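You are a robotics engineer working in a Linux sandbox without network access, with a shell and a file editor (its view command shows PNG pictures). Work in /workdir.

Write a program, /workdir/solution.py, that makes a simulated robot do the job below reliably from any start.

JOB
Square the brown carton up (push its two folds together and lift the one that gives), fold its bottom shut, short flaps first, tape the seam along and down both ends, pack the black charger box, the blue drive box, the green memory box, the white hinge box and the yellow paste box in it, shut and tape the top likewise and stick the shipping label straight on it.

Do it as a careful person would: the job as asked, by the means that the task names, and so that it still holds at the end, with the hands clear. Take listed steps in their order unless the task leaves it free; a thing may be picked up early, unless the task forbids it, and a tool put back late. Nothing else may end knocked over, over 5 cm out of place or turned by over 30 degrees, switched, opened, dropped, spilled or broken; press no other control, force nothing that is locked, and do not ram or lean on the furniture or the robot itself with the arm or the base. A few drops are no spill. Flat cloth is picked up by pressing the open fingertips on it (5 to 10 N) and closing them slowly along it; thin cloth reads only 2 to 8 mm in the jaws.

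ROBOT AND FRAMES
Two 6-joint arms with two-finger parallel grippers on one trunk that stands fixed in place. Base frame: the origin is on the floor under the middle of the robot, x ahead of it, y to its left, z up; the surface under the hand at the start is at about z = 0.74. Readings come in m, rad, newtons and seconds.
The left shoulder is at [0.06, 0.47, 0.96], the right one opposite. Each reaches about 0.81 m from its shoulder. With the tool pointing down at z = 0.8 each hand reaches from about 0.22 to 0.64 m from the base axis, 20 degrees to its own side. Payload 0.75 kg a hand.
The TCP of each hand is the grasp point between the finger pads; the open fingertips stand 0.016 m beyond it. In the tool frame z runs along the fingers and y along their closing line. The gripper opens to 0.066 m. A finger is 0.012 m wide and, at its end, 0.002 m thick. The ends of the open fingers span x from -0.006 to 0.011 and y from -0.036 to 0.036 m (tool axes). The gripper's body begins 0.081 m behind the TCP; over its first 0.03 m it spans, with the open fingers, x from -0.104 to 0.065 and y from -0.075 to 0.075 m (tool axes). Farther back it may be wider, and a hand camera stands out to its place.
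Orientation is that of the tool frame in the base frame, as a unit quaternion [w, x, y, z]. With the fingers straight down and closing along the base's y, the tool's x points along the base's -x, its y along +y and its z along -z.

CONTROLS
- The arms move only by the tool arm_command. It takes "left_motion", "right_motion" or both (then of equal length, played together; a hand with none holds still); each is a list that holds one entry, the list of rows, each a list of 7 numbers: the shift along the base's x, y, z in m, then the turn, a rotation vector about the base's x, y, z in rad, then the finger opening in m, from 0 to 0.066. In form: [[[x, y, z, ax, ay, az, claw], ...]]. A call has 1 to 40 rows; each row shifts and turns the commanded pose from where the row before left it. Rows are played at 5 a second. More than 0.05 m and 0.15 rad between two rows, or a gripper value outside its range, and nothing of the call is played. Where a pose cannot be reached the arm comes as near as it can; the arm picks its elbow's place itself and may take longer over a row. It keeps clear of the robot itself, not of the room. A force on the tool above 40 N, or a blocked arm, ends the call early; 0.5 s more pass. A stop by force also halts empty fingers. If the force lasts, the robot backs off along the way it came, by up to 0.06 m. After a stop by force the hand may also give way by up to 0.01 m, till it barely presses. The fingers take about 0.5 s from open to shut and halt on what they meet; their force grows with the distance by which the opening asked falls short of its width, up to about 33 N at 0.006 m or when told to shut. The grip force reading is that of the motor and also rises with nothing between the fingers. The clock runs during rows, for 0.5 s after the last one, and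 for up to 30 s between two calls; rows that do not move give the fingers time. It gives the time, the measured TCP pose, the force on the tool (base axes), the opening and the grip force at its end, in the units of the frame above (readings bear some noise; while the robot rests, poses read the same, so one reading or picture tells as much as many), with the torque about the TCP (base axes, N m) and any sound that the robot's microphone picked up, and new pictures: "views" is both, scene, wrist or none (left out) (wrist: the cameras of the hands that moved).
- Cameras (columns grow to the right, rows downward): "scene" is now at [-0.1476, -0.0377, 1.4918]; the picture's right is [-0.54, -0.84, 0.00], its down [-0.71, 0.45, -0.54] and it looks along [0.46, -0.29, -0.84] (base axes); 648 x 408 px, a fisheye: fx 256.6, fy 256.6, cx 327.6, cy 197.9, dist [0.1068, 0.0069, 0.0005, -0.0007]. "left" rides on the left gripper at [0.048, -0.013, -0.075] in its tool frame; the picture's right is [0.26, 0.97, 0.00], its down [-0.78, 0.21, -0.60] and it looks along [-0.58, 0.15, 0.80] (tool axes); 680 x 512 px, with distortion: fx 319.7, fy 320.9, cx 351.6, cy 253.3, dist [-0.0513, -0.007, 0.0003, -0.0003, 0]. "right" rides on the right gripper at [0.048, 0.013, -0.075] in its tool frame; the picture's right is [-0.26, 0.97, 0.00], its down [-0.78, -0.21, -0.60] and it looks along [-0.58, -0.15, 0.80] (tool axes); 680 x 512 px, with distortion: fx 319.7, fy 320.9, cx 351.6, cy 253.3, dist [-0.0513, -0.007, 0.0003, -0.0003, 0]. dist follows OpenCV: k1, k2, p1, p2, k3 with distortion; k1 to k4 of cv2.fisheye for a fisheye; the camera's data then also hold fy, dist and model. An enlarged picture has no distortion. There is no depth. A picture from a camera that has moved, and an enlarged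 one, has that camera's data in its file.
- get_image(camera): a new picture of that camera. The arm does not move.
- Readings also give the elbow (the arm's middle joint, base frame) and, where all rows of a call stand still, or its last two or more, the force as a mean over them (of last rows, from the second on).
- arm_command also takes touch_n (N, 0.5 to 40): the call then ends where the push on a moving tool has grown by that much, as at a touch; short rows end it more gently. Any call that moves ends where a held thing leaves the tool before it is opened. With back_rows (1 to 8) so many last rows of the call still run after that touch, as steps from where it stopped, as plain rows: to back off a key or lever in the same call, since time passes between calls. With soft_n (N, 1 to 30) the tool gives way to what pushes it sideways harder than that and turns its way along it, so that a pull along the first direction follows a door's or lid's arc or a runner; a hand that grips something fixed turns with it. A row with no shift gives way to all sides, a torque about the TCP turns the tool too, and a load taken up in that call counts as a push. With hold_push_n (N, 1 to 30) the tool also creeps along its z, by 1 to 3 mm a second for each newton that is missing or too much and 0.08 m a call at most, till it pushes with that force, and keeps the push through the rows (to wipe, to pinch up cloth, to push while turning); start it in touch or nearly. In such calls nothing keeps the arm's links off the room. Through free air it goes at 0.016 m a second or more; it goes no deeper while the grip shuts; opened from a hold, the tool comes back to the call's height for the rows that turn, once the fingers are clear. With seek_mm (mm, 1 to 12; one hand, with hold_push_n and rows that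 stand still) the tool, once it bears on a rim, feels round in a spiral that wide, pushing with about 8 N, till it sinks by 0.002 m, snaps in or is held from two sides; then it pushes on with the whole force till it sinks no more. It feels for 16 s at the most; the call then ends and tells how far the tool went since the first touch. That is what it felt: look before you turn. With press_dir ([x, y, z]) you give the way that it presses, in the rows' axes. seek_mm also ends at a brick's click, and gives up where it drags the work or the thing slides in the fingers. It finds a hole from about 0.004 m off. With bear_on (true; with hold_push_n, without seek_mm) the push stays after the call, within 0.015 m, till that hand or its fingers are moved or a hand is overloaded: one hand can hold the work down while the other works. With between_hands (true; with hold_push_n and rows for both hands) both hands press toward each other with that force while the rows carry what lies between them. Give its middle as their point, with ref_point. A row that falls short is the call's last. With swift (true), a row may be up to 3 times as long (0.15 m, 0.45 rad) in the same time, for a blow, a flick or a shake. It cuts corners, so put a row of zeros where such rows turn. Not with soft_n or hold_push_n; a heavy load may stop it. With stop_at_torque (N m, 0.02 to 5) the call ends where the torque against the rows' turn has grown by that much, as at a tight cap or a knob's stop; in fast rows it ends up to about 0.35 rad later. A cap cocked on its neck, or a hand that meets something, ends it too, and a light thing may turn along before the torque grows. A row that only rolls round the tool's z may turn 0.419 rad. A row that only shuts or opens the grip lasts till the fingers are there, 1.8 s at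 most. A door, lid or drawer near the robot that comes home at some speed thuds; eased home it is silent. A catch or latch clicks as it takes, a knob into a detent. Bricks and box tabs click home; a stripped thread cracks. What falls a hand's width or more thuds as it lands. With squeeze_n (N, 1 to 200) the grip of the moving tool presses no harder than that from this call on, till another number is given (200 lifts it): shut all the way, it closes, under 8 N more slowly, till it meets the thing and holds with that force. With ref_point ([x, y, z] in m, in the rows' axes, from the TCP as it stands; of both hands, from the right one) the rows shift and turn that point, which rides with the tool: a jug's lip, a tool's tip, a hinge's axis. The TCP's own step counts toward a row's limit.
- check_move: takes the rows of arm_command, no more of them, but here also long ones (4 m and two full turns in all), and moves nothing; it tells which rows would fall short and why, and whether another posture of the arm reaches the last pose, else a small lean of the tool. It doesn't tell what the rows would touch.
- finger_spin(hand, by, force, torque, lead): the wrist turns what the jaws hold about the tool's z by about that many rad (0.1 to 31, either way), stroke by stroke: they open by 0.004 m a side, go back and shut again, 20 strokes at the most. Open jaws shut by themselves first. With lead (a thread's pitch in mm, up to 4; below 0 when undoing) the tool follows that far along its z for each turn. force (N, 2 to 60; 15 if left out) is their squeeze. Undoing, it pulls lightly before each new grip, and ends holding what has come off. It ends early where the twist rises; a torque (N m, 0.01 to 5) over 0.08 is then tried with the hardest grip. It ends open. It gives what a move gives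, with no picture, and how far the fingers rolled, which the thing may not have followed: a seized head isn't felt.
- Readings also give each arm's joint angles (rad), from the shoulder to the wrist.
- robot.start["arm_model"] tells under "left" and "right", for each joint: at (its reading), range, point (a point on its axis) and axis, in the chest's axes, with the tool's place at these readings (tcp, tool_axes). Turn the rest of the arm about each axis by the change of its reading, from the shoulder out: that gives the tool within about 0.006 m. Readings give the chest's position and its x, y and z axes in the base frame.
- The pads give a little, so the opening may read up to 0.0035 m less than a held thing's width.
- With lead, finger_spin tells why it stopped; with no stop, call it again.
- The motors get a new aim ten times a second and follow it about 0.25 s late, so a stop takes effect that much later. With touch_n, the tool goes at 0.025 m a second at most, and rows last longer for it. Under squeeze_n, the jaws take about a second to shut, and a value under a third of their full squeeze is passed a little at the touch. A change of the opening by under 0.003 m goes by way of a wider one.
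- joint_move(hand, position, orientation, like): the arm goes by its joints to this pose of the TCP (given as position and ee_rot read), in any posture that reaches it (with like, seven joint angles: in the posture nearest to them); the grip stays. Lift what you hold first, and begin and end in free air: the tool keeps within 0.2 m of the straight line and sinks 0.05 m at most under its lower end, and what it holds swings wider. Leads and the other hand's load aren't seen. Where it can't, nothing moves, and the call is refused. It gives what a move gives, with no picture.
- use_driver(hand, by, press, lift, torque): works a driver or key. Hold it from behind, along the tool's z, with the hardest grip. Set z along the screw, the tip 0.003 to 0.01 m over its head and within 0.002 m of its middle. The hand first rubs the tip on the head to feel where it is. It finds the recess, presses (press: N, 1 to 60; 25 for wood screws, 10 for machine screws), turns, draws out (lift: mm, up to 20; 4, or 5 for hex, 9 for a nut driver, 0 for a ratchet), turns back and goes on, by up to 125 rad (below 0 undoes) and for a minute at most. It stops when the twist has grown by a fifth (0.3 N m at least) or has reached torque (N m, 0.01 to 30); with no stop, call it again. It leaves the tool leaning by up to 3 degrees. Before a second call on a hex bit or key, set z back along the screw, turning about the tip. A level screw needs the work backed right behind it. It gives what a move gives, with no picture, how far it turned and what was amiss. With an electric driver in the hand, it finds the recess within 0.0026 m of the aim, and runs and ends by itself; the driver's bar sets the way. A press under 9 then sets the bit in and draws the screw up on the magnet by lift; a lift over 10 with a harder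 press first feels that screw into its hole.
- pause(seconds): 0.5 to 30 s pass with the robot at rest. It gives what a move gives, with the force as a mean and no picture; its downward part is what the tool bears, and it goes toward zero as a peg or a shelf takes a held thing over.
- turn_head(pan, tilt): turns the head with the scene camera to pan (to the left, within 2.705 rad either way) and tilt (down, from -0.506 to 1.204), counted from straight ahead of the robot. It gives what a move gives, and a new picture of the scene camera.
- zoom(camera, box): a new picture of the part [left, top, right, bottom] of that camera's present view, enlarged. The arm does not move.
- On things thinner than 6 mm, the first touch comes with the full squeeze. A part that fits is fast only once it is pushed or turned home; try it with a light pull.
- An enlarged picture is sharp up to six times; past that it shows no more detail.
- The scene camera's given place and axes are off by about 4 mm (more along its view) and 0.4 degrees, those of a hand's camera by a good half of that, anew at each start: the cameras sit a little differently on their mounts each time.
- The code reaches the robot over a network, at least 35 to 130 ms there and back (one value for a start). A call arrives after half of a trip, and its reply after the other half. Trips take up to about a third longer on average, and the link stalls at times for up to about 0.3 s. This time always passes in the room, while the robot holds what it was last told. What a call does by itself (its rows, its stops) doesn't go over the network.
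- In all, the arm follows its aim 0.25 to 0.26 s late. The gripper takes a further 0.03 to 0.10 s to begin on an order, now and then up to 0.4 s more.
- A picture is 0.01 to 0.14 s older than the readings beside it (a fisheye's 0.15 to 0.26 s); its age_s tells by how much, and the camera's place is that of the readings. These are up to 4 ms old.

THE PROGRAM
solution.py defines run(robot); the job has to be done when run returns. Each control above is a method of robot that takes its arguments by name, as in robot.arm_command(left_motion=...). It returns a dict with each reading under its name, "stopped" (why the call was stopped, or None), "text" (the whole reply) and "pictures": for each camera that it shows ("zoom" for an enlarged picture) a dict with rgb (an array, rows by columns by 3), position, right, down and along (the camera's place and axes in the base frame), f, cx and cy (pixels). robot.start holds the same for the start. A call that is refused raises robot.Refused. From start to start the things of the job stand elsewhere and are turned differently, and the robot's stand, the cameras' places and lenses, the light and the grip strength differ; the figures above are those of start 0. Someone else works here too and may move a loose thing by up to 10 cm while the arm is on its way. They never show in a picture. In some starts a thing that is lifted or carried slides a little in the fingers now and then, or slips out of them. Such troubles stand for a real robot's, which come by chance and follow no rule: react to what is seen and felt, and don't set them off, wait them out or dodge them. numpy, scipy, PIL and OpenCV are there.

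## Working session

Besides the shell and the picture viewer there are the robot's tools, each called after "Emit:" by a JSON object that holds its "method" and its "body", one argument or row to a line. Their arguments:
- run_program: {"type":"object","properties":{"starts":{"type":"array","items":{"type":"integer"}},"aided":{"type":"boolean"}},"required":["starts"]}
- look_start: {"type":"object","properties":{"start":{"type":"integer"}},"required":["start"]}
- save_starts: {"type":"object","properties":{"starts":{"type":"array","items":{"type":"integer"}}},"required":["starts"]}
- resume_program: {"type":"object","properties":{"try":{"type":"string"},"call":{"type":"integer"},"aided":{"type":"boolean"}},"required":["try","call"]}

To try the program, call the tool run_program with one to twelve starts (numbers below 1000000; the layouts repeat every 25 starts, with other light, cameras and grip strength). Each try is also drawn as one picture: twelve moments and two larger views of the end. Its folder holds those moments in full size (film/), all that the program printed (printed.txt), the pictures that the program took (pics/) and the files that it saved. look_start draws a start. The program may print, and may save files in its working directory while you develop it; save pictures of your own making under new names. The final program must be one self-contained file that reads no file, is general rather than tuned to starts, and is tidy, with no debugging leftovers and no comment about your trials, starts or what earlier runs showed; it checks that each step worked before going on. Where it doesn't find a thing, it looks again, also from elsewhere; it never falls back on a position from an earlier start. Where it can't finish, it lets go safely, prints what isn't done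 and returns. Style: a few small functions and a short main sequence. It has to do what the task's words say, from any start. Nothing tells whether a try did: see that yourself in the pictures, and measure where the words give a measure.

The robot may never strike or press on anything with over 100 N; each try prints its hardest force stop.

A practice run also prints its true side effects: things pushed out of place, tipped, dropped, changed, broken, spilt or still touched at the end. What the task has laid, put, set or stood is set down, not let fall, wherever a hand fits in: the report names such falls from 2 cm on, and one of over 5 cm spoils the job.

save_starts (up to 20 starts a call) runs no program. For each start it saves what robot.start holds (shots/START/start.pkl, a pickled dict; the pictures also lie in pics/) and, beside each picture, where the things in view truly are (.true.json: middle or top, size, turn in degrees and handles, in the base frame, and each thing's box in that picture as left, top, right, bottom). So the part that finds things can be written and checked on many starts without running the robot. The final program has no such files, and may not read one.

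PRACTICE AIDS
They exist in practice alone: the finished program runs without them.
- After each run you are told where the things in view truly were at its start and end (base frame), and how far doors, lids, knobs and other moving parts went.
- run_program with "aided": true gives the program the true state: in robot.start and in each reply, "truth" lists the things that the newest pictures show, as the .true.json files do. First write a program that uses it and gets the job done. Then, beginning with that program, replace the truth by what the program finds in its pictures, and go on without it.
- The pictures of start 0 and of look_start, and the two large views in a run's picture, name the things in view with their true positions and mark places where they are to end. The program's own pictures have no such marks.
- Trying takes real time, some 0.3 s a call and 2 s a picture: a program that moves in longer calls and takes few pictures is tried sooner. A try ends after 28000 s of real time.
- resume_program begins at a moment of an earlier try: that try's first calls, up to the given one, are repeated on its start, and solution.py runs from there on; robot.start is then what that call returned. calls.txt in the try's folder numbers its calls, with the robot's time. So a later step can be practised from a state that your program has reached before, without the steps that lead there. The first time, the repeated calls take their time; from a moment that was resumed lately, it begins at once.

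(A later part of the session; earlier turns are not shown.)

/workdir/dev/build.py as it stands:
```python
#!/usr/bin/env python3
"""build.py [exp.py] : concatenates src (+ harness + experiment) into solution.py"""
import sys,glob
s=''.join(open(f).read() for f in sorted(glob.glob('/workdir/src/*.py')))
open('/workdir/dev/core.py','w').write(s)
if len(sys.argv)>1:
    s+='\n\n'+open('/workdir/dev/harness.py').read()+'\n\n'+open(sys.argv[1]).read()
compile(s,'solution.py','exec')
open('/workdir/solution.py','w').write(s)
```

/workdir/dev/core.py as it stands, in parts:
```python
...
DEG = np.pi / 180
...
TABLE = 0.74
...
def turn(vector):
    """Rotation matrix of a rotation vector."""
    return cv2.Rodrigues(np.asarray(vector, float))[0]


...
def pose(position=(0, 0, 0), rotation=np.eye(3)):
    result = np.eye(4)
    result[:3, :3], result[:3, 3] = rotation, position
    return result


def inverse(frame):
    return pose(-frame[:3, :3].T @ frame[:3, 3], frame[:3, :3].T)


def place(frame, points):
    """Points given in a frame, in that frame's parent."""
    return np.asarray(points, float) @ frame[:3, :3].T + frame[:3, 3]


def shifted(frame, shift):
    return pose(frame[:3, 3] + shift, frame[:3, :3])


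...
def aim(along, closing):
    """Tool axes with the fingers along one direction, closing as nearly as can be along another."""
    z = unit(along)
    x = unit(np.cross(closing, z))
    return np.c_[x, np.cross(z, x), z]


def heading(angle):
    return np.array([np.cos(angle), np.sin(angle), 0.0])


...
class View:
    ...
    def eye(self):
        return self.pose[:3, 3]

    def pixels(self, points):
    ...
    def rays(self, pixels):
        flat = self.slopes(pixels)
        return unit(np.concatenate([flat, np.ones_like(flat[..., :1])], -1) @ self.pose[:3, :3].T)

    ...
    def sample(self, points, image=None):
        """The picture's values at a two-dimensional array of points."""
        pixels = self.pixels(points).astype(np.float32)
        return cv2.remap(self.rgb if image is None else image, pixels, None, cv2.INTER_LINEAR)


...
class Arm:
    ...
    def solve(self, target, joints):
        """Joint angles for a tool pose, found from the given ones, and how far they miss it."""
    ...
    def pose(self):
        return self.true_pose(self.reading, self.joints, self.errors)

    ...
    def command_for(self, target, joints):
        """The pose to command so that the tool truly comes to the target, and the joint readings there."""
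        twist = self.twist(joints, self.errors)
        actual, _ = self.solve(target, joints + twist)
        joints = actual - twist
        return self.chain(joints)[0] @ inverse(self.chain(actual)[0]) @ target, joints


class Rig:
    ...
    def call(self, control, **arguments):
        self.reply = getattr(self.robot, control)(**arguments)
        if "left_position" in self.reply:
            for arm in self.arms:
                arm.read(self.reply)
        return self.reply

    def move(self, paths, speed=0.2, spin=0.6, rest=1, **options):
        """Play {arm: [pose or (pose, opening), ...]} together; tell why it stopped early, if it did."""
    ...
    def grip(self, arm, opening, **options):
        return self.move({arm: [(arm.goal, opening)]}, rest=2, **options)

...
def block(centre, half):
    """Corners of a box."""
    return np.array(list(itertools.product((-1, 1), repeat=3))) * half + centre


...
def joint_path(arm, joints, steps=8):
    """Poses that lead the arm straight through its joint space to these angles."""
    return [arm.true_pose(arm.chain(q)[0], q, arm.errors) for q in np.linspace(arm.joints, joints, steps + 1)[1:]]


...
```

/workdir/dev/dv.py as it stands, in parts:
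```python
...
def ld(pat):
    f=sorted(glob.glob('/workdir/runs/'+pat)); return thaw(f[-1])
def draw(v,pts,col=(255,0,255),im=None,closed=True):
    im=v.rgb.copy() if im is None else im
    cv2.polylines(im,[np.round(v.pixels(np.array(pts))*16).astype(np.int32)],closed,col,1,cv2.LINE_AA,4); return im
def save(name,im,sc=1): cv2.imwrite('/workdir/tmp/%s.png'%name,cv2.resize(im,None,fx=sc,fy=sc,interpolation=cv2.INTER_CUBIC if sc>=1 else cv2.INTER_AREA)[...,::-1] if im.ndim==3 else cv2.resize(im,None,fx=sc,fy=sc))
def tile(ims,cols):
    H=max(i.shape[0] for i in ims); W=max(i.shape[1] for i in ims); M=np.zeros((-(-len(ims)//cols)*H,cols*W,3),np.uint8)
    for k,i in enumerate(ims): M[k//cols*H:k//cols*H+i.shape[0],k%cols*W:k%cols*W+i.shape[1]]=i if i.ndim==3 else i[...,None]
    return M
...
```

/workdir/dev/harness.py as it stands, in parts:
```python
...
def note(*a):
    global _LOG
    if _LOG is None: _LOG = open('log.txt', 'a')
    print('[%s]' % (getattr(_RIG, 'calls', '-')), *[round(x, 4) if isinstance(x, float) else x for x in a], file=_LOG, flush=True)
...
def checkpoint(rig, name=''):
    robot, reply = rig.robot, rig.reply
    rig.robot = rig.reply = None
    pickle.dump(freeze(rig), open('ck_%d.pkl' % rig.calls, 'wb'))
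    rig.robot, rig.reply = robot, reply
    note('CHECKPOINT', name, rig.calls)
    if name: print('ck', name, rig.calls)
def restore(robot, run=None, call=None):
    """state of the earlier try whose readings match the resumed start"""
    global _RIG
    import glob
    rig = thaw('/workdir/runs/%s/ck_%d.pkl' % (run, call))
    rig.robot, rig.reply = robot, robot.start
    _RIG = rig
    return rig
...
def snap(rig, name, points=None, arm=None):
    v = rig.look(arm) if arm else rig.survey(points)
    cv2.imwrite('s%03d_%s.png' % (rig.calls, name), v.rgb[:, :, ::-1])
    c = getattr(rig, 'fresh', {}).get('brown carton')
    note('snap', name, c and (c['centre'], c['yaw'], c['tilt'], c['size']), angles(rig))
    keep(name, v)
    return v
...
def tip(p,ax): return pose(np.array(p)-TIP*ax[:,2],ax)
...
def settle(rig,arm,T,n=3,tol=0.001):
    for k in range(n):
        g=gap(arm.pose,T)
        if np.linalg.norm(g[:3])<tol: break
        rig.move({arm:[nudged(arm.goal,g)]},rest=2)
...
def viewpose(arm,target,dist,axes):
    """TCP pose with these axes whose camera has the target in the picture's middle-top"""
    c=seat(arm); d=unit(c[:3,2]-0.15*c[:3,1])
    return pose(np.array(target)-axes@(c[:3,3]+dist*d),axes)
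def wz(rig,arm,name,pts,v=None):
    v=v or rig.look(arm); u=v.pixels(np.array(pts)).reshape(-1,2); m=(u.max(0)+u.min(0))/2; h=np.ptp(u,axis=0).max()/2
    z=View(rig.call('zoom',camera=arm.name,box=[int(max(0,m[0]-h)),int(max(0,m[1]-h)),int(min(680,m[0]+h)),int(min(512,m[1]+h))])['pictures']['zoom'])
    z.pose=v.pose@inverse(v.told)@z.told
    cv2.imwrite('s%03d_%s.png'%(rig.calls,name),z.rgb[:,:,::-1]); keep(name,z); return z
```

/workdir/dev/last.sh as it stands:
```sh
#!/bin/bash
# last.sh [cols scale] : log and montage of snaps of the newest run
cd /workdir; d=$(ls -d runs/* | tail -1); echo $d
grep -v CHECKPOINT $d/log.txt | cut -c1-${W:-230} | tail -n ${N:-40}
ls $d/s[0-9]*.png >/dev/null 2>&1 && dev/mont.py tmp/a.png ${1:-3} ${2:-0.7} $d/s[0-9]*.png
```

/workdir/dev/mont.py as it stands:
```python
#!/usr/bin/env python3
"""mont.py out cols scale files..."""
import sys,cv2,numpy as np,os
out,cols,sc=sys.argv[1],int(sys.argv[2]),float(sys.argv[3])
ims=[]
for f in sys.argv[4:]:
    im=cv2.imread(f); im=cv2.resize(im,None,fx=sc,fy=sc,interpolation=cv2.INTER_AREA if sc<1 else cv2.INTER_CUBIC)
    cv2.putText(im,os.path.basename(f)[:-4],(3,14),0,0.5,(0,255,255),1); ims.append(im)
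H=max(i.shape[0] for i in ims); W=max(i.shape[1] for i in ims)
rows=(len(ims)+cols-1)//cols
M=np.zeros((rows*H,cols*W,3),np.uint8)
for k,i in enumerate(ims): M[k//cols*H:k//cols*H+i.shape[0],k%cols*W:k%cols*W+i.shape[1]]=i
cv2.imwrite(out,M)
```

View /workdir/tmp/a.png

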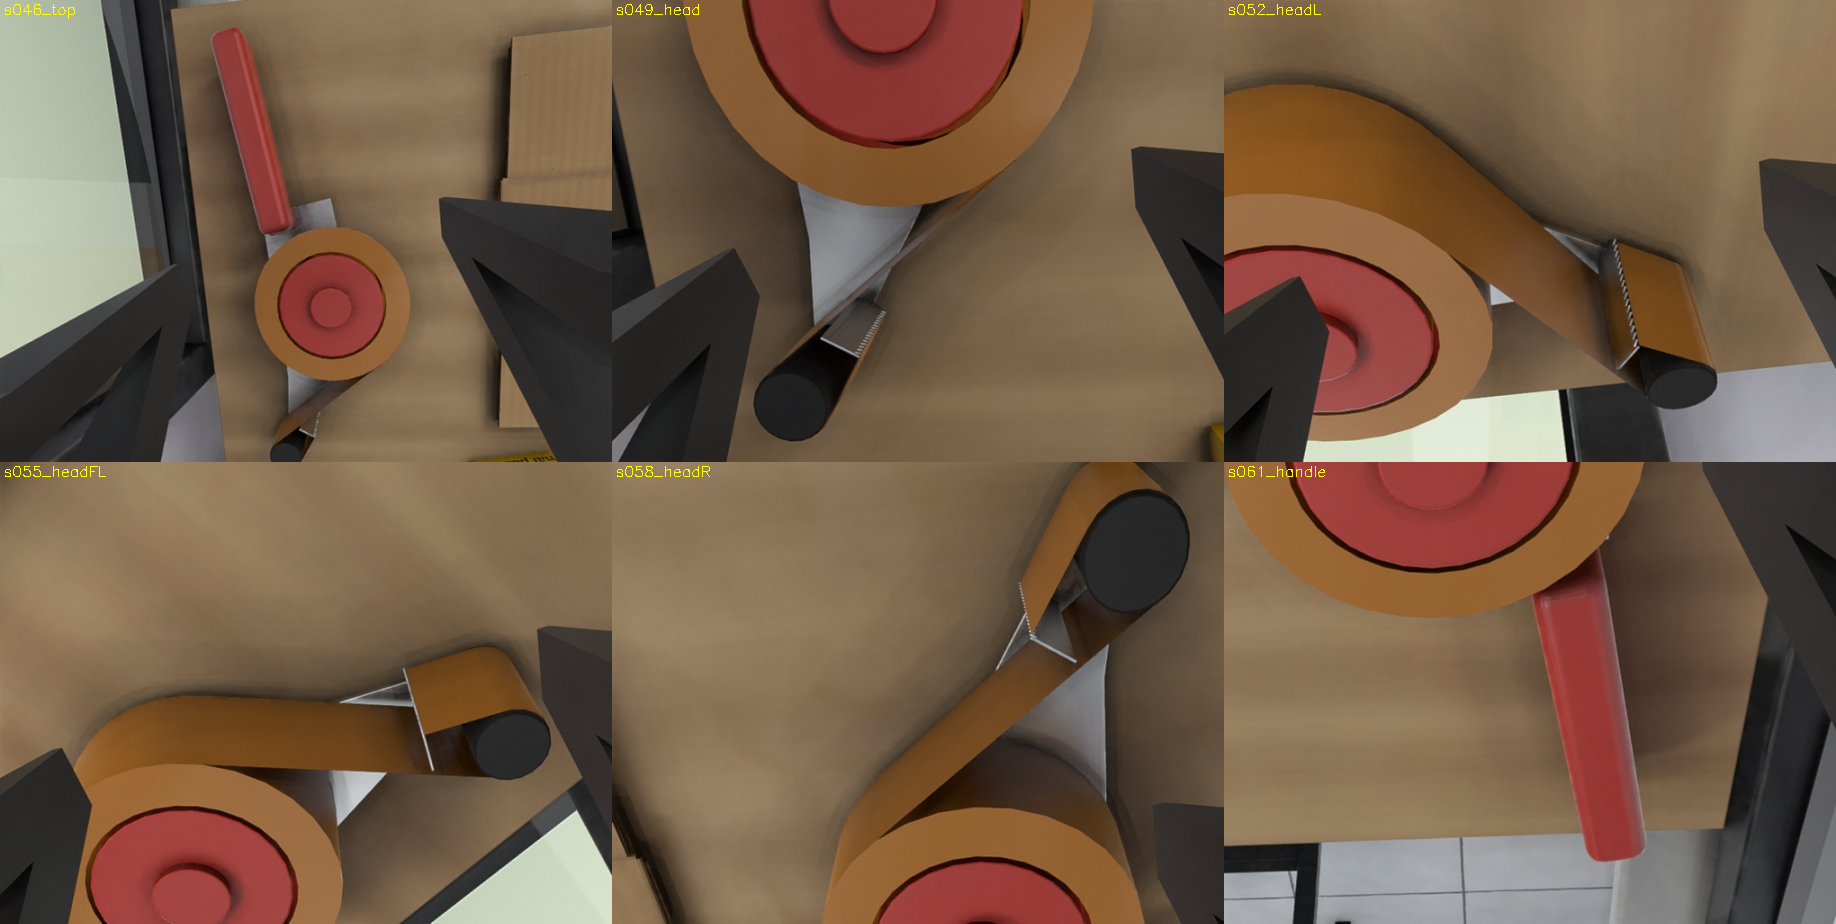

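```bash
cd /workdir; cat >> dev/dv.py <<'E'
def tri(obs):
    A=np.zeros((3,3)); b=np.zeros(3)
    for v,u in obs:
        r=v.rays(np.array(u,float)); M=np.eye(3)-np.outer(r,r); A+=M; b+=M@v.eye
    p=np.linalg.solve(A,b); return p,[float(np.round(np.linalg.norm(v.pixels(p)-u),1)) for v,u in obs]
def ortho(v,F,xr,yr,z,res=0.0005):
    xs=np.arange(*xr,res); ys=np.arange(yr[1],yr[0],-res)
    return v.sample(place(F,np.stack([*np.meshgrid(xs,ys),np.full((len(ys),len(xs)),z)],-1)))
E
cat > tmp/g.py <<'E'
import sys; sys.path.insert(0,'dev')
from dv import *
V={n:ld('018*/*_%s.pkl'%n) for n in 'top head headL headFL headR handle'.split()}
G=pose([0.454,-0.466,TABLE],turn(Z*10*DEG)); Gi=inverse(G)
P={'roller':dict(head=(201,447),headL=(508,431),headFL=(570,314),headR=(583,98)),
'teethtop':dict(head=(273,397),headL=(460,389),headFL=(473,303),headR=(466,194)),
'teethbot':dict(head=(303,346),headL=(436,267),headFL=(449,229),headR=(453,134)),
'bladeback':dict(head=(232,376),headFL=(481,341),headR=(516,221),headL=(440,409)),
'hub':dict(top=(368,341),headFL=(212,481),head=(301,0)),
'hend':dict(top=(251,36),handle=(434,440)),'hbase':dict(top=(308,255),handle=(380,147))}
for k,o in P.items():
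    p,e=tri([(V[n],u) for n,u in o.items()]); print(k,place(Gi,p)*1000,e)
ims=[]
for z in (0.058,0.04):
    im=ortho(V['top'],G,(-0.17,0.17),(-0.08,0.08),z,0.0004).copy()
    for x in np.arange(-0.16,0.17,0.02): cv2.line(im,(int((x+0.17)/0.0004),0),(int((x+0.17)/0.0004),400),(0,255,255) if abs(x)<1e-6 else (90,90,200),1)
    for y in np.arange(-0.08,0.08,0.02): cv2.line(im,(0,int((0.08-y)/0.0004)),(850,int((0.08-y)/0.0004)),(0,255,255) if abs(y)<1e-6 else (90,90,200),1)
    ims.append(im)
save('a',tile(ims,1))
E
python3 tmp/g.py
```

```text
roller [134.289 -56.17   48.552] [5.9, 2.6, 2.0, 3.5]
teethtop [123.281 -30.099  49.859] [2.2, 1.3, 3.2, 3.4]
teethbot [122.606 -29.788  -0.861] [2.2, 2.7, 1.2, 4.0]
bladeback [115.041 -39.643  48.992] [1.7, 0.5, 6.1, 4.1]
hub [30.064  5.318 51.182] [1.8, 1.8, 4.6]
hend [-157.196  -20.215   41.931] [2.3, 4.1]
hbase [-30.812 -20.294  42.149] [3.0, 7.2]
```

View /workdir/tmp/a.png

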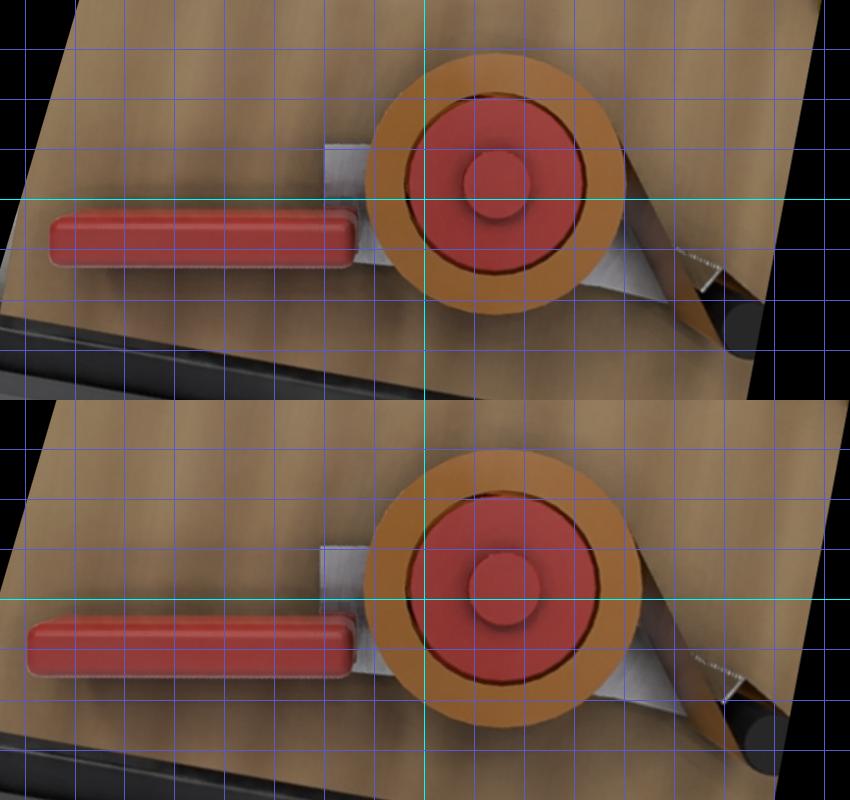

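```bash
cd /workdir
cat >> dev/harness.py <<'E'
def swing(rig,arm,T,seed):
    q,miss=arm.solve(T,np.array(seed,float)); cmd,q=arm.command_for(T,q)
    x,y,z,w=Rotation.from_matrix(cmd[:3,:3]).as_quat()
    arm.command,arm.goal=cmd,T
    note('swing',q,miss)
    rig.call('joint_move',hand=arm.name,position=cmd[:3,3].tolist(),orientation=[w,x,y,z],like=np.insert(q,2,0).tolist())
def gunpose(roller,h,a):
    """frame at the roller's middle; surface below; tool heading h"""
    d=np.cross(Z,h); x=-Z*np.cos(a*DEG)+d*np.sin(a*DEG)
    return pose(roller,np.c_[x,np.cross(-h,x),-h])
E
cat > dev/e.py <<'E'
def run(robot):
    rig=restore(robot,'007_start19',43); L,R=rig.arms
    G=pose([0.454,-0.466,TABLE],turn(Z*10*DEG))
    ax=aim(-Z,-G[:3,1]); T=tip(place(G,[-0.062,-0.020,0.002]),ax)
    ROLLER=pose(place(G,[0.134,-0.056,0.025]),G[:3,:3])
    swing(rig,R,shifted(T,0.12*Z),[0,0.2,1.7,0,1.2,3.0])
    rig.move({R:[(shifted(T,0.05*Z),0.045),T]},speed=0.1,rest=2); settle(rig,R,T,1)
    rig.grip(R,0)
    rig.hold=inverse(ROLLER)@R.pose
    snap(rig,'grip',block(T[:3,3]+[0.06,0,0.03],[0.12,0.1,0.05]))
    rig.move({R:[shifted(R.goal,0.2*Z)]},speed=0.1,rest=3)
    snap(rig,'lift',block(R.pose[:3,3]+[0.06,0,0.0],[0.14,0.1,0.05]))
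    checkpoint(rig,'lifted')
    h=heading(35*DEG); p=np.array([0.52,-0.2,0.83])
    swing(rig,R,gunpose(p,h,-30)@rig.hold,[0.6,-0.3,2.2,0,-0.8,0])
    rig.move({L:[(tip([0.42,0.05,0.85],aim([0.3,-0.5,-1],Y)),0),tip([0.42,0.05,0.735],aim([0.3,-0.5,-1],Y))]},rest=2)
    snap(rig,'up',block(p+[0,0,0.1],[0.1,0.12,0.12]))
    checkpoint(rig,'up')
E
dev/build.py dev/e.py
```

```text
(no output)
```

Emit:
{"method": "resume_program", "body": {
  "try": "007_start19",
  "call": 43,
  "aided": true
}}

```text
start 19: the program crashed; ended at 83 s after 8 calls; force stops 0; side effects: sp gun is still touched; picture: runs/019_start19/film.png
truly, at the start (base frame, m): brown carton middle [0.46, -0.025, 0.742], turned -90.0 degrees; black charger box middle [0.313, 0.214, 0.758], turned -87.0 degrees; brown carton inside top [0.415, -0.025, 0.833], turned -90.0 degrees; blue drive box middle [0.425, 0.274, 0.751], turned 50.0 degrees; green memory box middle [0.642, 0.118, 0.749], turned -72.0 degrees; white hinge box middle [0.668, -0.095, 0.754], turned 164.0 degrees; yellow paste box middle [0.648, -0.287, 0.751], turned -82.0 degrees; shipping label middle [0.558, 0.25, 0.815], turned -90.0 degrees; brown carton back bottom flap middle [0.364, -0.205, 0.752], turned to 0.0 degrees (shut 90.0, open 0.0); label feeder middle [0.581, 0.25, 0.777], turned -90.0 degrees; brown carton back wall middle [0.46, -0.205, 0.752], turned to 178.0 degrees (shut 90.0, open 0.0); brown carton front bottom flap middle [0.364, -0.025, 0.742], turned to 0.0 degrees (shut 90.0, open 0.0); brown carton left bottom flap middle [0.368, 0.005, 0.749], turned to 0.0 degrees (shut 90.0, open 0.0); lithium cell middle [0.396, 0.393, 0.755], turned 90.0 degrees; lithium cell middle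 [0.434, 0.393, 0.755], turned -90.0 degrees; brown carton left wall middle [0.46, 0.005, 0.749], turned to 2.0 degrees (shut 90.0, open 0.0)
truly, at the end (base frame, m): brown carton middle [0.46, -0.025, 0.742], turned -90.0 degrees; black charger box middle [0.313, 0.214, 0.758], turned -87.0 degrees; brown carton inside top [0.415, -0.025, 0.833], turned -90.0 degrees; blue drive box middle [0.425, 0.274, 0.751], turned 50.0 degrees; green memory box middle [0.642, 0.118, 0.749], turned -72.0 degrees; white hinge box middle [0.668, -0.095, 0.754], turned 164.0 degrees; yellow paste box middle [0.648, -0.287, 0.751], turned -82.0 degrees; shipping label middle [0.558, 0.25, 0.815], turned -90.0 degrees; red tape gun middle [0.443, -0.465, 0.91], turned 10.0 degrees; brown carton right bottom flap middle [0.368, -0.235, 0.745], turned to -0.0 degrees (shut 90.0, open 0.0); brown carton back bottom flap middle [0.364, -0.205, 0.752], turned to 0.0 degrees (shut 90.0, open 0.0); brown carton back wall middle [0.46, -0.205, 0.752], turned to 178.0 degrees (shut 90.0, open 0.0); lithium cell middle [0.396, 0.477, 0.755], turned -90.0 degrees; lithium cell middle [0.434, 0.477, 0.755], turned -90.0 degrees; brown carton back top flap middle [0.556, -0.205, 0.752], turned to 0.0 degrees (shut 90.0, open 0.0); lithium cell middle [0.396, 0.393, 0.755], turned 90.0 degrees
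truly, parts that move: brown carton back bottom flap turns from 90 (shut) to 0 (open) degrees: 0 at the start, 0 to 0 on the way, 0 at the end; brown carton back wall turns from 90 (shut) to 0 (open) degrees: 178 at the start, 178 to 178 on the way, 178 at the end; brown carton front bottom flap turns from 90 (shut) to 0 (open) degrees: 0 at the start, 0 to 0 on the way, 0 at the end; brown carton left bottom flap turns from 90 (shut) to 0 (open) degrees: 0 at the start, 0 to 0 on the way, 0 at the end; brown carton left wall turns from 90 (shut) to 0 (open) degrees: 2 at the start, 2 to 2 on the way, 2 at the end; brown carton back top flap turns from 90 (shut) to 0 (open) degrees: 0 at the start, 0 to 0 on the way, 0 at the end; brown carton right bottom flap turns from 90 (shut) to 0 (open) degrees: -0 at the start, -0 to -0 on the way, -0 at the end
ck lifted 50
Traceback (most recent call last):
  File "solution.py", line 565, in run
    swing(rig,R,gunpose(p,h,-30)@rig.hold,[0.6,-0.3,2.2,0,-0.8,0])
    ~~~~~^^^^^^^^^^^^^^^^^^^^^^^^^^^^^^^^^^^^^^^^^^^^^^^^^^^^^^^^^
  File "solution.py", line 544, in swing
    rig.call('joint_move',hand=arm.name,position=cmd[:3,3].tolist(),orientation=[w,x,y,z],like=np.insert(q,2,0).tolist())
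    ~~~~~~~~^^^^^^^^^^^^^^^^^^^^^^^^^^^^^^^^^^^^^^^^^^^^^^^^^^^^^^^^^^^^^^^^^^^^^^^^^^^^^^^^^^^^^^^^^^^^^^^^^^^^^^^^^^^^^
  File "solution.py", line 476, in _traced
    r = _call(self, control, **k)
  File "solution.py", line 239, in call
    self.reply = getattr(self.robot, control)(**arguments)
                 ~~~~~~~~~~~~~~~~~~~~~~~~~~~~^^^^^^^^^^^^^
Refused: it found no way there; nothing moved
```

```bash
cd /workdir; dev/last.sh 3 0.9
```

```text
runs/019_start19
[43] swing [-0.098  0.104  2.074  0.08   0.932  2.939] 0.0
[44] t75  L p[0.345 0.502 1.118] e[-1 -1  2] r1.0 F[0 0 0] w65.8 q[-0.1 -0.3  1.7  0.   1.6 -0.1] R p[ 0.396 -0.498  0.877] e[-1 -2 -1] r0.4 F[0 0 2] w66.1 q[-0.1  0.1  2.1  0.1  0.9  2.9] {'hand': 'right', 'position': [0.40271251
[45] t77  R p[ 0.395 -0.497  0.757] e[-2 -1 -1] r0.2 F[1 0 2] w44.8 q[-0.1  0.4  2.2  0.1  0.5  2.9] 
[46] t78  R p[ 0.394 -0.497  0.756] e[-5 -2 -3] r0.7 F[-2  1  1] w44.8 q[-0.1  0.4  2.2  0.1  0.5  2.9] 
[47] t80  R p[ 0.393 -0.497  0.756] e[-5 -2 -4] r0.8 F[-2 -1  1] w21.8 q[-0.1  0.4  2.2  0.1  0.6  2.9] 
[48] snap grip ([0.46, -0.025, 0.742], -90.0, 0, [0.24, 0.101, 0.004]) {'bbf': 0, 'bw': 178, 'btf': 0}
[49] t83  R p[ 0.39  -0.497  0.941] e[ -8  -2 -18] r3.3 F[ 0  0 -7] w21.7 q[-0.1  0.   2.   0.1  1.2  2.9] 
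[50] snap lift ([0.46, -0.025, 0.742], -90.0, 0, [0.24, 0.101, 0.004]) {'bbf': 0, 'bw': 178, 'btf': 0}
[50] swing [ 0.664  0.25   2.115  0.176 -0.837 -0.543] 0.0
```

View /workdir/tmp/a.png

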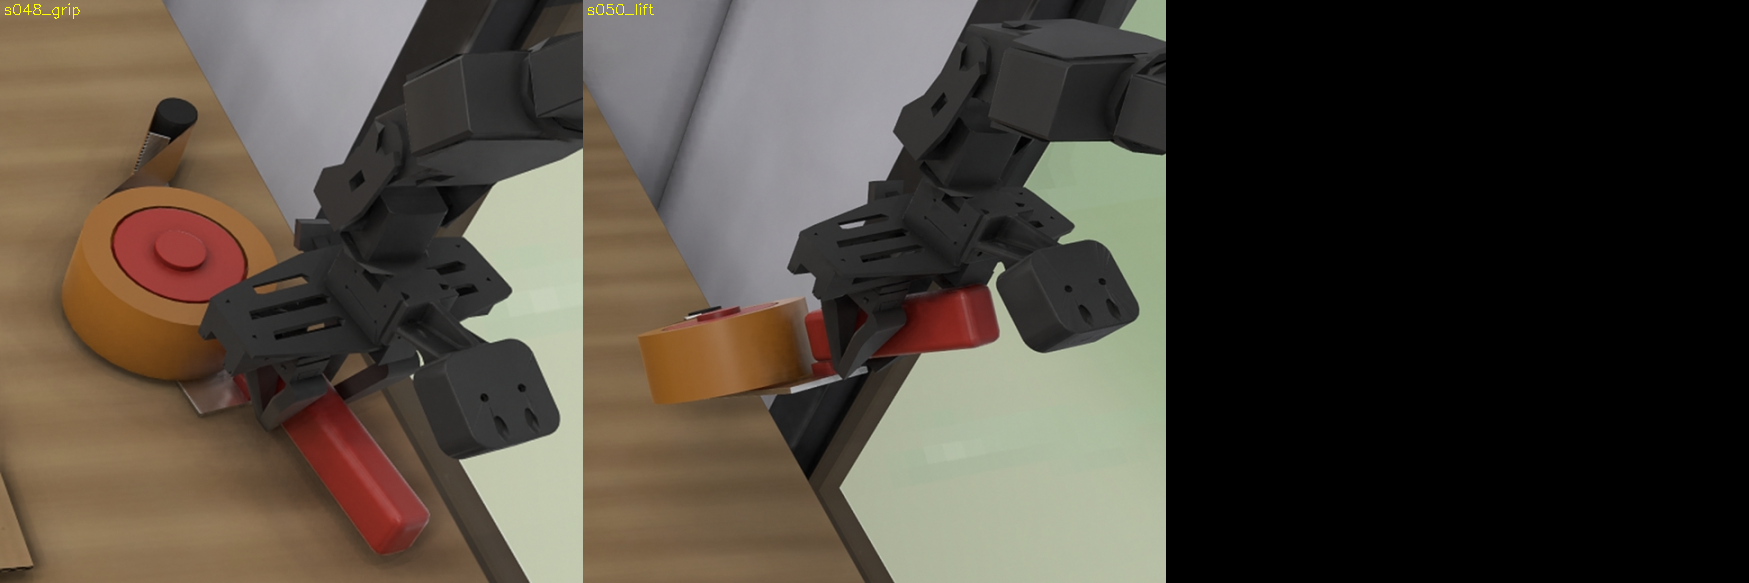

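```bash
cd /workdir; cat >> dev/harness.py <<'E'
def gunlines():
    """outlines in the roller's frame"""
    t=np.linspace(0,2*np.pi,40); C=lambda x,y,r,z: np.c_[x+r*np.cos(t),y+r*np.sin(t),0*t+z]
    H=lambda z: np.array([[-.291,.025,z],[-.161,.025,z],[-.161,.047,z],[-.291,.047,z],[-.291,.025,z]])
    return [C(0,0,.0125,.024),C(0,0,.0125,-.024),C(-.104,.061,.055,.024),C(-.104,.061,.055,-.024),C(-.104,.061,.037,.024),H(.017),H(-.017),np.array([[-.011,.026,.025],[-.011,.026,-.025]])]
E
cat > tmp/g.py <<'E'
import sys; sys.path.insert(0,'dev')
from dv import *
v=ld('019*/*_lift.pkl'); rig=ld('019*/ck_50.pkl'); R=rig.right
print(rig.truth.get('red tape gun'))
ims=[]
for phi in (35,42,49):
    T=R.pose@pose([0,0,-0.008])@pose([0,0,0],turn(-Y*phi*DEG))@pose([0,0,0.008])@inverse(rig.hold)
    im=v.rgb.copy()
    for l in gunlines(): draw(v,place(T,l),(0,255,255),im,False)
    print(phi,place(T,[-.139,.052,0]))
    ims.append(im[250:500,:500])
save('a',tile(ims,3))
E
dev/build.py dev/e.py; python3 tmp/g.py
```

```text
{'name': 'red tape gun', 'centre': [0.443, -0.465, 0.91], 'size': [0.307, 0.125, 0.058], 'yaw': 10.0, 'tilt': 48, 'foot_top_z': [0.775, 1.045], 'handles': [[0.385, -0.493, 0.98]]}
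35 [ 0.435 -0.473  0.914]
42 [ 0.431 -0.474  0.908]
49 [ 0.426 -0.475  0.903]
```

View /workdir/tmp/a.png

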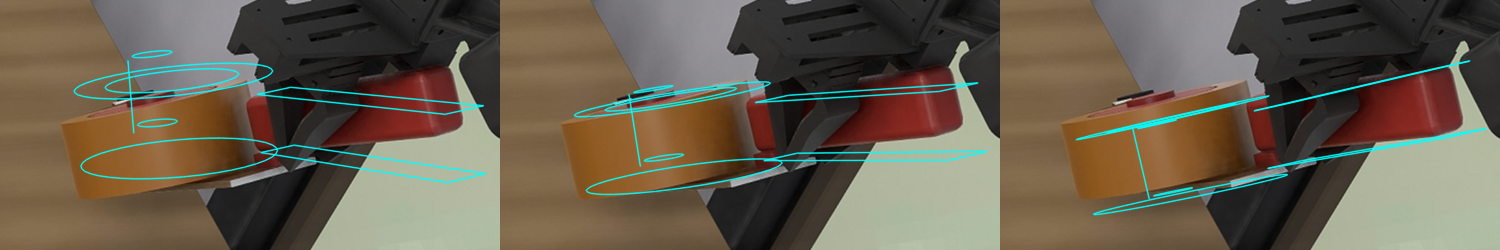

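```bash
cd /workdir
cat >> dev/harness.py <<'E'
def travel(rig,arm,T,seed,speed=0.2,**k):
    q,miss=arm.solve(T,np.array(seed,float)); cmd,q=arm.command_for(T,q); note('travel',q,miss)
    return rig.move({arm:joint_path(arm,q,12)},speed=speed,rest=2,**k)
def gunsnap(rig,name,pts,arm=None):
    v=wz(rig,arm,name,pts) if arm else snap(rig,name,pts)
    g=rig.fresh.get('red tape gun'); note('gun',g and (g['centre'],g['yaw'],g['tilt'],g['handles']),[k for k in rig.fresh if 'tape' in k])
    return v
E
cat > dev/e.py <<'E'
def run(robot):
    rig=restore(robot,'019_start19',50); L,R=rig.arms
    Rg=turn(Z*10*DEG)@turn(Y*48*DEG)
    rig.hold=inverse(pose(np.array([0.439,-0.469,0.906])+Rg@[0.139,-0.052,0],Rg))@R.pose
    rig.move({R:[shifted(R.goal,0.1*Z)]})
    h=heading(35*DEG); d=np.cross(Z,h); p=np.array([0.52,-0.2,0.80])
    travel(rig,R,gunpose(p+0.04*Z,h,-30)@rig.hold,[0.6,-0.3,1.6,0,0.3,0])
    aL=aim([0.3,-0.8,-1],Y)
    rig.move({L:[(tip([0.55,0.03,0.85],aL),0),tip([0.55,0.03,0.73],aL)]},rest=2)
    V=block(p+[0,0,0.1],[0.1,0.12,0.14])
    gunsnap(rig,'up',V)
    checkpoint(rig,'up')
    rig.move({R:[gunpose(p,h,-30)@rig.hold]},speed=0.05,rest=2)
    rig.move({R:[gunpose(p-0.06*Z,h,-30)@rig.hold]},speed=0.02,touch_n=5)
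    note('roller',(R.pose@inverse(rig.hold))[:3,3])
    V=block(p+0.05*d,[0.08,0.08,0.06])
    gunsnap(rig,'touch',V)
    checkpoint(rig,'touch')
    rig.move({R:[shifted(R.goal,-0.005*Z),shifted(R.goal,-0.005*Z+0.12*d)]},speed=0.04,rest=2)
    gunsnap(rig,'drag',V)
    checkpoint(rig,'drag')
    rig.move({R:[shifted(R.goal,0.04*Z)]},speed=0.04,rest=2)
    gunsnap(rig,'raise',V)
    checkpoint(rig,'raise')
E
dev/build.py dev/e.py
```

```text
(no output)
```

Emit:
{"method": "resume_program", "body": {
  "try": "019_start19",
  "call": 50,
  "aided": true
}}

```text
start 19: the program ran to its end; ended at 109 s after 11 calls; force stops 0; side effects: sp carton left top is still touched; sp gun is still touched; picture: runs/020_start19/film.png
truly, at the start (base frame, m): brown carton middle [0.46, -0.025, 0.742], turned -90.0 degrees; black charger box middle [0.313, 0.214, 0.758], turned -87.0 degrees; brown carton inside top [0.415, -0.025, 0.833], turned -90.0 degrees; blue drive box middle [0.425, 0.274, 0.751], turned 50.0 degrees; green memory box middle [0.642, 0.118, 0.749], turned -72.0 degrees; white hinge box middle [0.668, -0.095, 0.754], turned 164.0 degrees; yellow paste box middle [0.648, -0.287, 0.751], turned -82.0 degrees; shipping label middle [0.558, 0.25, 0.815], turned -90.0 degrees; brown carton back bottom flap middle [0.364, -0.205, 0.752], turned to 0.0 degrees (shut 90.0, open 0.0); label feeder middle [0.581, 0.25, 0.777], turned -90.0 degrees; brown carton back wall middle [0.46, -0.205, 0.752], turned to 178.0 degrees (shut 90.0, open 0.0); brown carton front bottom flap middle [0.364, -0.025, 0.742], turned to 0.0 degrees (shut 90.0, open 0.0); brown carton left bottom flap middle [0.368, 0.005, 0.749], turned to 0.0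 degrees (shut 90.0, open 0.0); lithium cell middle [0.396, 0.393, 0.755], turned 90.0 degrees; lithium cell middle [0.434, 0.393, 0.755], turned -90.0 degrees; brown carton left wall middle [0.46, 0.005, 0.749], turned to 2.0 degrees (shut 90.0, open 0.0)
truly, at the end (base frame, m): brown carton middle [0.468, -0.031, 0.742], turned -91.0 degrees; black charger box middle [0.313, 0.214, 0.758], turned -87.0 degrees; brown carton inside top [0.423, -0.03, 0.833], turned -91.0 degrees; blue drive box middle [0.425, 0.274, 0.751], turned 50.0 degrees; green memory box middle [0.642, 0.118, 0.749], turned -72.0 degrees; white hinge box middle [0.668, -0.095, 0.754], turned 164.0 degrees; yellow paste box middle [0.648, -0.287, 0.751], turned -82.0 degrees; shipping label middle [0.558, 0.25, 0.815], turned -90.0 degrees; brown carton left top flap middle [0.561, -0.003, 0.749], turned to 0.3 degrees (shut 90.0, open 0.0); brown carton front top flap middle [0.564, -0.033, 0.742], turned to 0.0 degrees (shut 90.0, open 0.0); red tape gun middle [0.434, -0.082, 0.924], turned -61.0 degrees; brown carton left wall middle [0.468, -0.001, 0.749], turned to 2.0 degrees (shut 90.0, open 0.0); brown carton left bottom flap middle [0.376, 0.001, 0.749], turned to 0.0 degrees (shut 90.0, open 0.0); brown carton front bottom flap middle [0.371, -0.029, 0.742], turned to 0.0 degrees (shut 90.0, open 0.0); label feeder middle [0.581, 0.25, 0.777], turned -90.0 degrees; brown carton back top flap middle [0.56, -0.213, 0.752], turned to 0.4 degrees (shut 90.0, open 0.0)
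truly, parts that move: brown carton back bottom flap turns from 90 (shut) to 0 (open) degrees: 0 at the start, 0 to 0 on the way, 0 at the end; brown carton back wall turns from 90 (shut) to 0 (open) degrees: 178 at the start, 178 to 178 on the way, 178 at the end; brown carton front bottom flap turns from 90 (shut) to 0 (open) degrees: 0 at the start, 0 to 0 on the way, 0 at the end; brown carton left bottom flap turns from 90 (shut) to 0 (open) degrees: 0 at the start, 0 to 0 on the way, 0 at the end; brown carton left wall turns from 90 (shut) to 0 (open) degrees: 2 at the start, 2 to 2 on the way, 2 at the end; brown carton back top flap turns from 90 (shut) to 0 (open) degrees: 0 at the start, 0 to 0.4 on the way, 0.4 at the end; brown carton front top flap turns from 90 (shut) to 0 (open) degrees: 0 at the start, 0 to 0 on the way, 0 at the end; brown carton left top flap turns from 90 (shut) to 0 (open) degrees: 0 at the start, 0 to 0.3 on the way, 0.3 at the end
ck up 54
ck touch 57
ck drag 59
ck raise 61
```

```bash
cd /workdir; dev/last.sh 2 0.9
```

```text
runs/020_start19
[51] t85  R p[ 0.395 -0.497  1.043] e[ -3  -1 -16] r3.4 F[ 0  0 -7] w21.8 q[-0.1 -0.   1.7  0.1  1.5  2.9] 
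[51] travel [ 0.836  0.237  1.609 -0.82   0.708  0.607] 0.0
[52] t93  R p[ 0.489 -0.136  1.013] e[ -2  -4 -17] r2.5 F[-2 -3 -4] w21.8 q[ 0.8  0.3  1.6 -0.8  0.7  0.6] 
[53] t98  L p[0.551 0.04  0.761] e[ 4  0 18] r2.0 F[-7  6 16] w0.0 q[ 0.6  1.   1.2  0.9  0.5 -0.1] 
[54] snap up ([0.467, -0.031, 0.742], -91.0, 0, [0.24, 0.101, 0.004]) {'ltf': 0, 'ftf': 0, 'lw': 2, 'lbf': 0, 'fbf': 0, 'btf': 0}
[54] gun ([0.504, -0.177, 0.974], -58.0, 87, [[0.47, -0.125, 1.046]]) ['red tape gun']
[55] t100  R p[ 0.49  -0.135  0.978] e[ -2  -3 -12] r1.8 F[ 0  0 -2] w21.8 q[ 0.8  0.3  1.7 -0.9  0.6  0.8] 
[56] t102  R p[ 0.491 -0.133  0.951] e[-1 -1 21] r1.5 F[0 0 1] w21.8 q[ 0.8  0.3  1.7 -1.1  0.6  0.9] {'touch_n': 5} stopped in row 11 (right hand): touch
[56] roller [ 0.519 -0.205  0.762]
[57] snap touch ([0.468, -0.031, 0.742], -91.0, 0, [0.24, 0.101, 0.004]) {'ltf': 0, 'ftf': 0, 'lw': 2, 'lbf': 0, 'fbf': 0, 'bw': 178}
[57] gun ([0.508, -0.174, 0.912], -54.0, 89, [[0.471, -0.123, 0.983]]) ['red tape gun']
[58] t107  R p[ 0.425 -0.04   0.952] e[ 2 -6  6] r1.6 F[-1 -5  2] w21.8 q[ 1.1  0.5  1.5 -1.   0.8  0.9] 
[59] snap drag ([0.468, -0.031, 0.742], -91.0, 0, [0.24, 0.101, 0.004]) {'ltf': 0, 'ftf': 0, 'lw': 2, 'lbf': 0, 'fbf': 0, 'btf': 0}
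[59] gun ([0.441, -0.082, 0.912], -56.0, 89, [[0.404, -0.03, 0.983]]) ['red tape gun']
[60] t109  R p[ 0.42  -0.038  0.964] e[ -2  -5 -23] r3.9 F[ 0  0 -7] w21.8 q[ 1.1  0.5  1.5 -0.9  0.9  0.8] 
[61] snap raise ([0.468, -0.031, 0.742], -91.0, 0, [0.24, 0.101, 0.004]) {'ltf': 0, 'ftf': 0, 'lw': 2, 'lbf': 0, 'fbf': 0, 'btf': 0}
[61] gun ([0.434, -0.082, 0.924], -61.0, 86, [[0.401, -0.027, 0.995]]) ['red tape gun']
```

View /workdir/tmp/a.png

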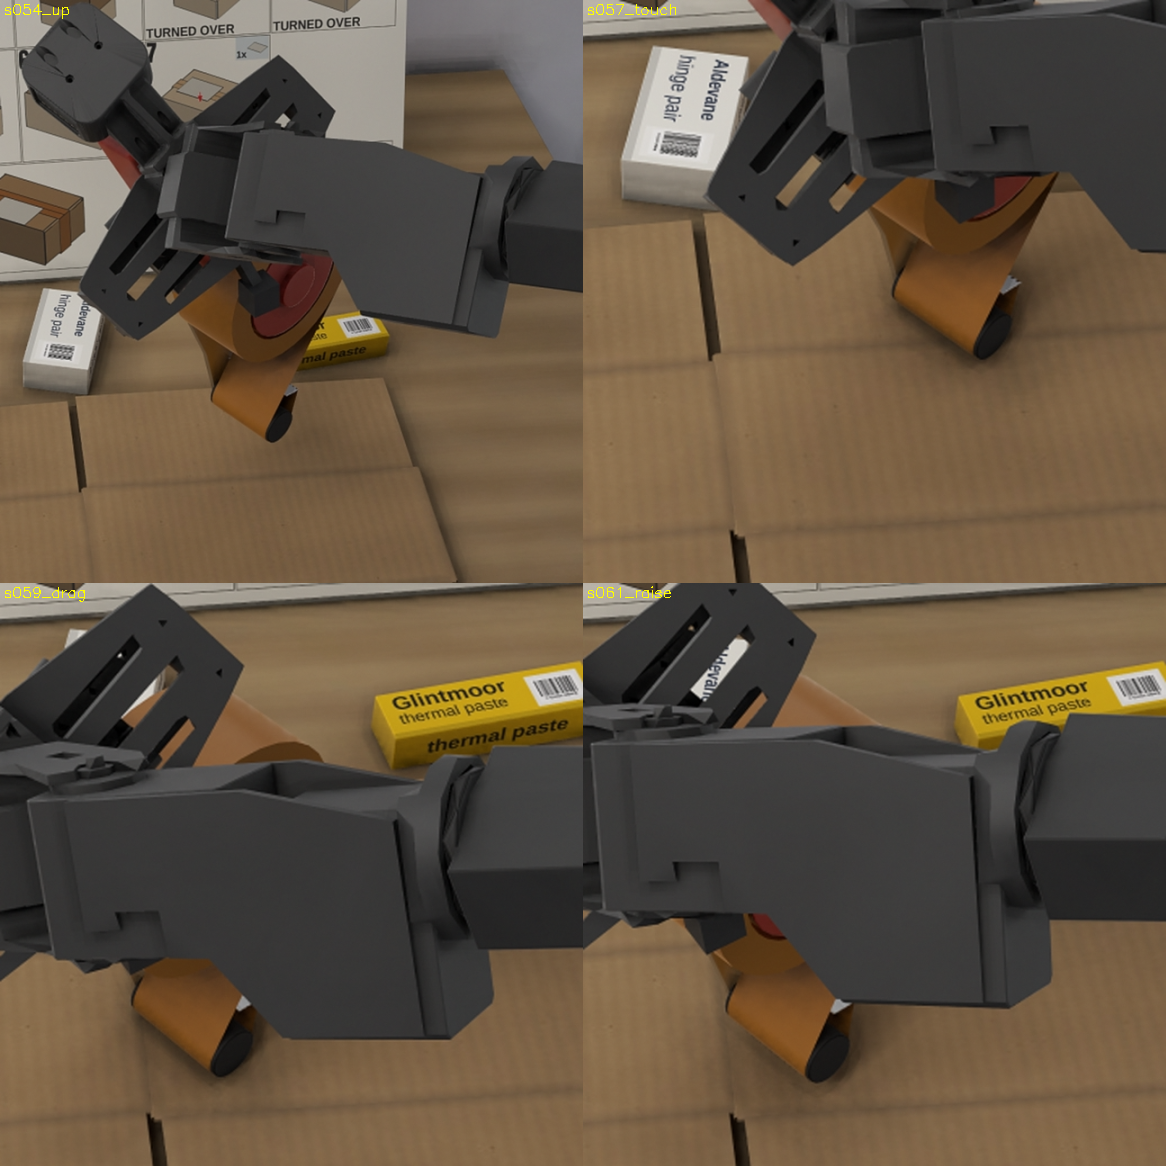

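```bash
cd /workdir; cat > dev/e.py <<'E'
def run(robot):
    rig=restore(robot,'020_start19',54); L,R=rig.arms
    h=heading(35*DEG); d=np.cross(Z,h); p=np.array([0.50,-0.17,0.80])
    rig.move({L:[shifted(L.goal,0.1*Z)]})
    aL=aim(heading(-120*DEG)*0.5-Z,heading(-30*DEG))
    travel(rig,L,viewpose(L,p+0.02*d-0.03*Z,0.27,aL),[0.5,0.8,1.2,0,1.2,1.5])
    V=block(p+0.02*d-0.02*Z,[0.05,0.05,0.04])
    def shot(n): gunsnap(rig,n,V,L); note('roller',(R.pose@inverse(rig.hold))[:3,3])
    rig.move({R:[gunpose(p,h,-30)@rig.hold]},speed=0.1,rest=2)
    shot('free')
    checkpoint(rig,'free')
    rig.move({R:[gunpose(p-0.05*Z,h,-30)@rig.hold]},speed=0.03,rest=5)
    shot('hard')
    rig.move({R:[gunpose(p-0.05*Z+0.04*d,h,-30)@rig.hold]},speed=0.02,rest=2)
    shot('drag')
    rig.move({R:[gunpose(p,h,-30)@rig.hold,gunpose(p,h,25)@rig.hold]},speed=0.1,rest=2)
    rig.move({R:[gunpose(p-0.04*Z,h,25)@rig.hold]},speed=0.03,rest=5)
    shot('a25')
    rig.move({R:[gunpose(p-0.04*Z+0.05*d,h,25)@rig.hold]},speed=0.02,rest=2)
    shot('drag25')
    rig.move({R:[gunpose(p+0.02*Z+0.05*d,h,25)@rig.hold]},speed=0.04,rest=2)
    shot('up')
E
dev/build.py dev/e.py
```

```text
(no output)
```

Emit:
{"method": "resume_program", "body": {
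  "try": "020_start19",
  "call": 54,
  "aided": true
}}

```text
start 19: the program ran to its end; ended at 128 s after 21 calls; force stops 0; side effects: sp gun is still touched; picture: runs/021_start19/film.png
truly, at the start (base frame, m): brown carton middle [0.46, -0.025, 0.742], turned -90.0 degrees; black charger box middle [0.313, 0.214, 0.758], turned -87.0 degrees; brown carton inside top [0.415, -0.025, 0.833], turned -90.0 degrees; blue drive box middle [0.425, 0.274, 0.751], turned 50.0 degrees; green memory box middle [0.642, 0.118, 0.749], turned -72.0 degrees; white hinge box middle [0.668, -0.095, 0.754], turned 164.0 degrees; yellow paste box middle [0.648, -0.287, 0.751], turned -82.0 degrees; shipping label middle [0.558, 0.25, 0.815], turned -90.0 degrees; brown carton back bottom flap middle [0.364, -0.205, 0.752], turned to 0.0 degrees (shut 90.0, open 0.0); label feeder middle [0.581, 0.25, 0.777], turned -90.0 degrees; brown carton back wall middle [0.46, -0.205, 0.752], turned to 178.0 degrees (shut 90.0, open 0.0); brown carton front bottom flap middle [0.364, -0.025, 0.742], turned to 0.0 degrees (shut 90.0, open 0.0); brown carton left bottom flap middle [0.368, 0.005, 0.749], turned to 0.0 degrees (shut 90.0, open 0.0); lithium cell middle [0.396, 0.393, 0.755], turned 90.0 degrees; lithium cell middle [0.434, 0.393, 0.755], turned -90.0 degrees; brown carton left wall middle [0.46, 0.005, 0.749], turned to 2.0 degrees (shut 90.0, open 0.0)
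truly, at the end (base frame, m): brown carton middle [0.463, -0.028, 0.742], turned -90.0 degrees; black charger box middle [0.313, 0.214, 0.758], turned -87.0 degrees; brown carton inside top [0.418, -0.028, 0.833], turned -90.0 degrees; blue drive box middle [0.425, 0.274, 0.751], turned 50.0 degrees; green memory box middle [0.642, 0.118, 0.749], turned -72.0 degrees; white hinge box middle [0.668, -0.095, 0.754], turned 164.0 degrees; yellow paste box middle [0.648, -0.287, 0.751], turned -82.0 degrees; shipping label middle [0.558, 0.25, 0.815], turned -90.0 degrees; red tape gun middle [0.524, -0.212, 0.898], turned 131.0 degrees; brown carton left wall middle [0.463, 0.002, 0.749], turned to 2.0 degrees (shut 90.0, open 0.0); brown carton left top flap middle [0.555, 0.002, 0.749], turned to 0.3 degrees (shut 90.0, open 0.0); brown carton front top flap middle [0.559, -0.028, 0.742], turned to 0.0 degrees (shut 90.0, open 0.0); brown carton left bottom flap middle [0.37, 0.001, 0.749], turned to 0.0 degrees (shut 90.0, open 0.0); brown carton front bottom flap middle [0.367, -0.029, 0.742], turned to 0.0 degrees (shut 90.0, open 0.0); brown carton back top flap middle [0.56, -0.208, 0.752], turned to 0.3 degrees (shut 90.0, open 0.0); brown carton back wall middle [0.464, -0.208, 0.752], turned to 178.0 degrees (shut 90.0, open 0.0)
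truly, parts that move: brown carton back bottom flap turns from 90 (shut) to 0 (open) degrees: 0 at the start, 0 to 0 on the way, 0 at the end; brown carton back wall turns from 90 (shut) to 0 (open) degrees: 178 at the start, 178 to 178 on the way, 178 at the end; brown carton front bottom flap turns from 90 (shut) to 0 (open) degrees: 0 at the start, 0 to 0 on the way, 0 at the end; brown carton left bottom flap turns from 90 (shut) to 0 (open) degrees: 0 at the start, 0 to 0 on the way, 0 at the end; brown carton left wall turns from 90 (shut) to 0 (open) degrees: 2 at the start, 2 to 2 on the way, 2 at the end; brown carton right bottom flap turns from 90 (shut) to 0 (open) degrees: -0 at the start, -0 to -0 on the way, -0 at the end; brown carton back top flap turns from 90 (shut) to 0 (open) degrees: 0 at the start, 0 to 0.3 on the way, 0.3 at the end; brown carton front top flap turns from 90 (shut) to 0 (open) degrees: 0 at the start, 0 to 0 on the way, 0 at the end
ck free 59
```

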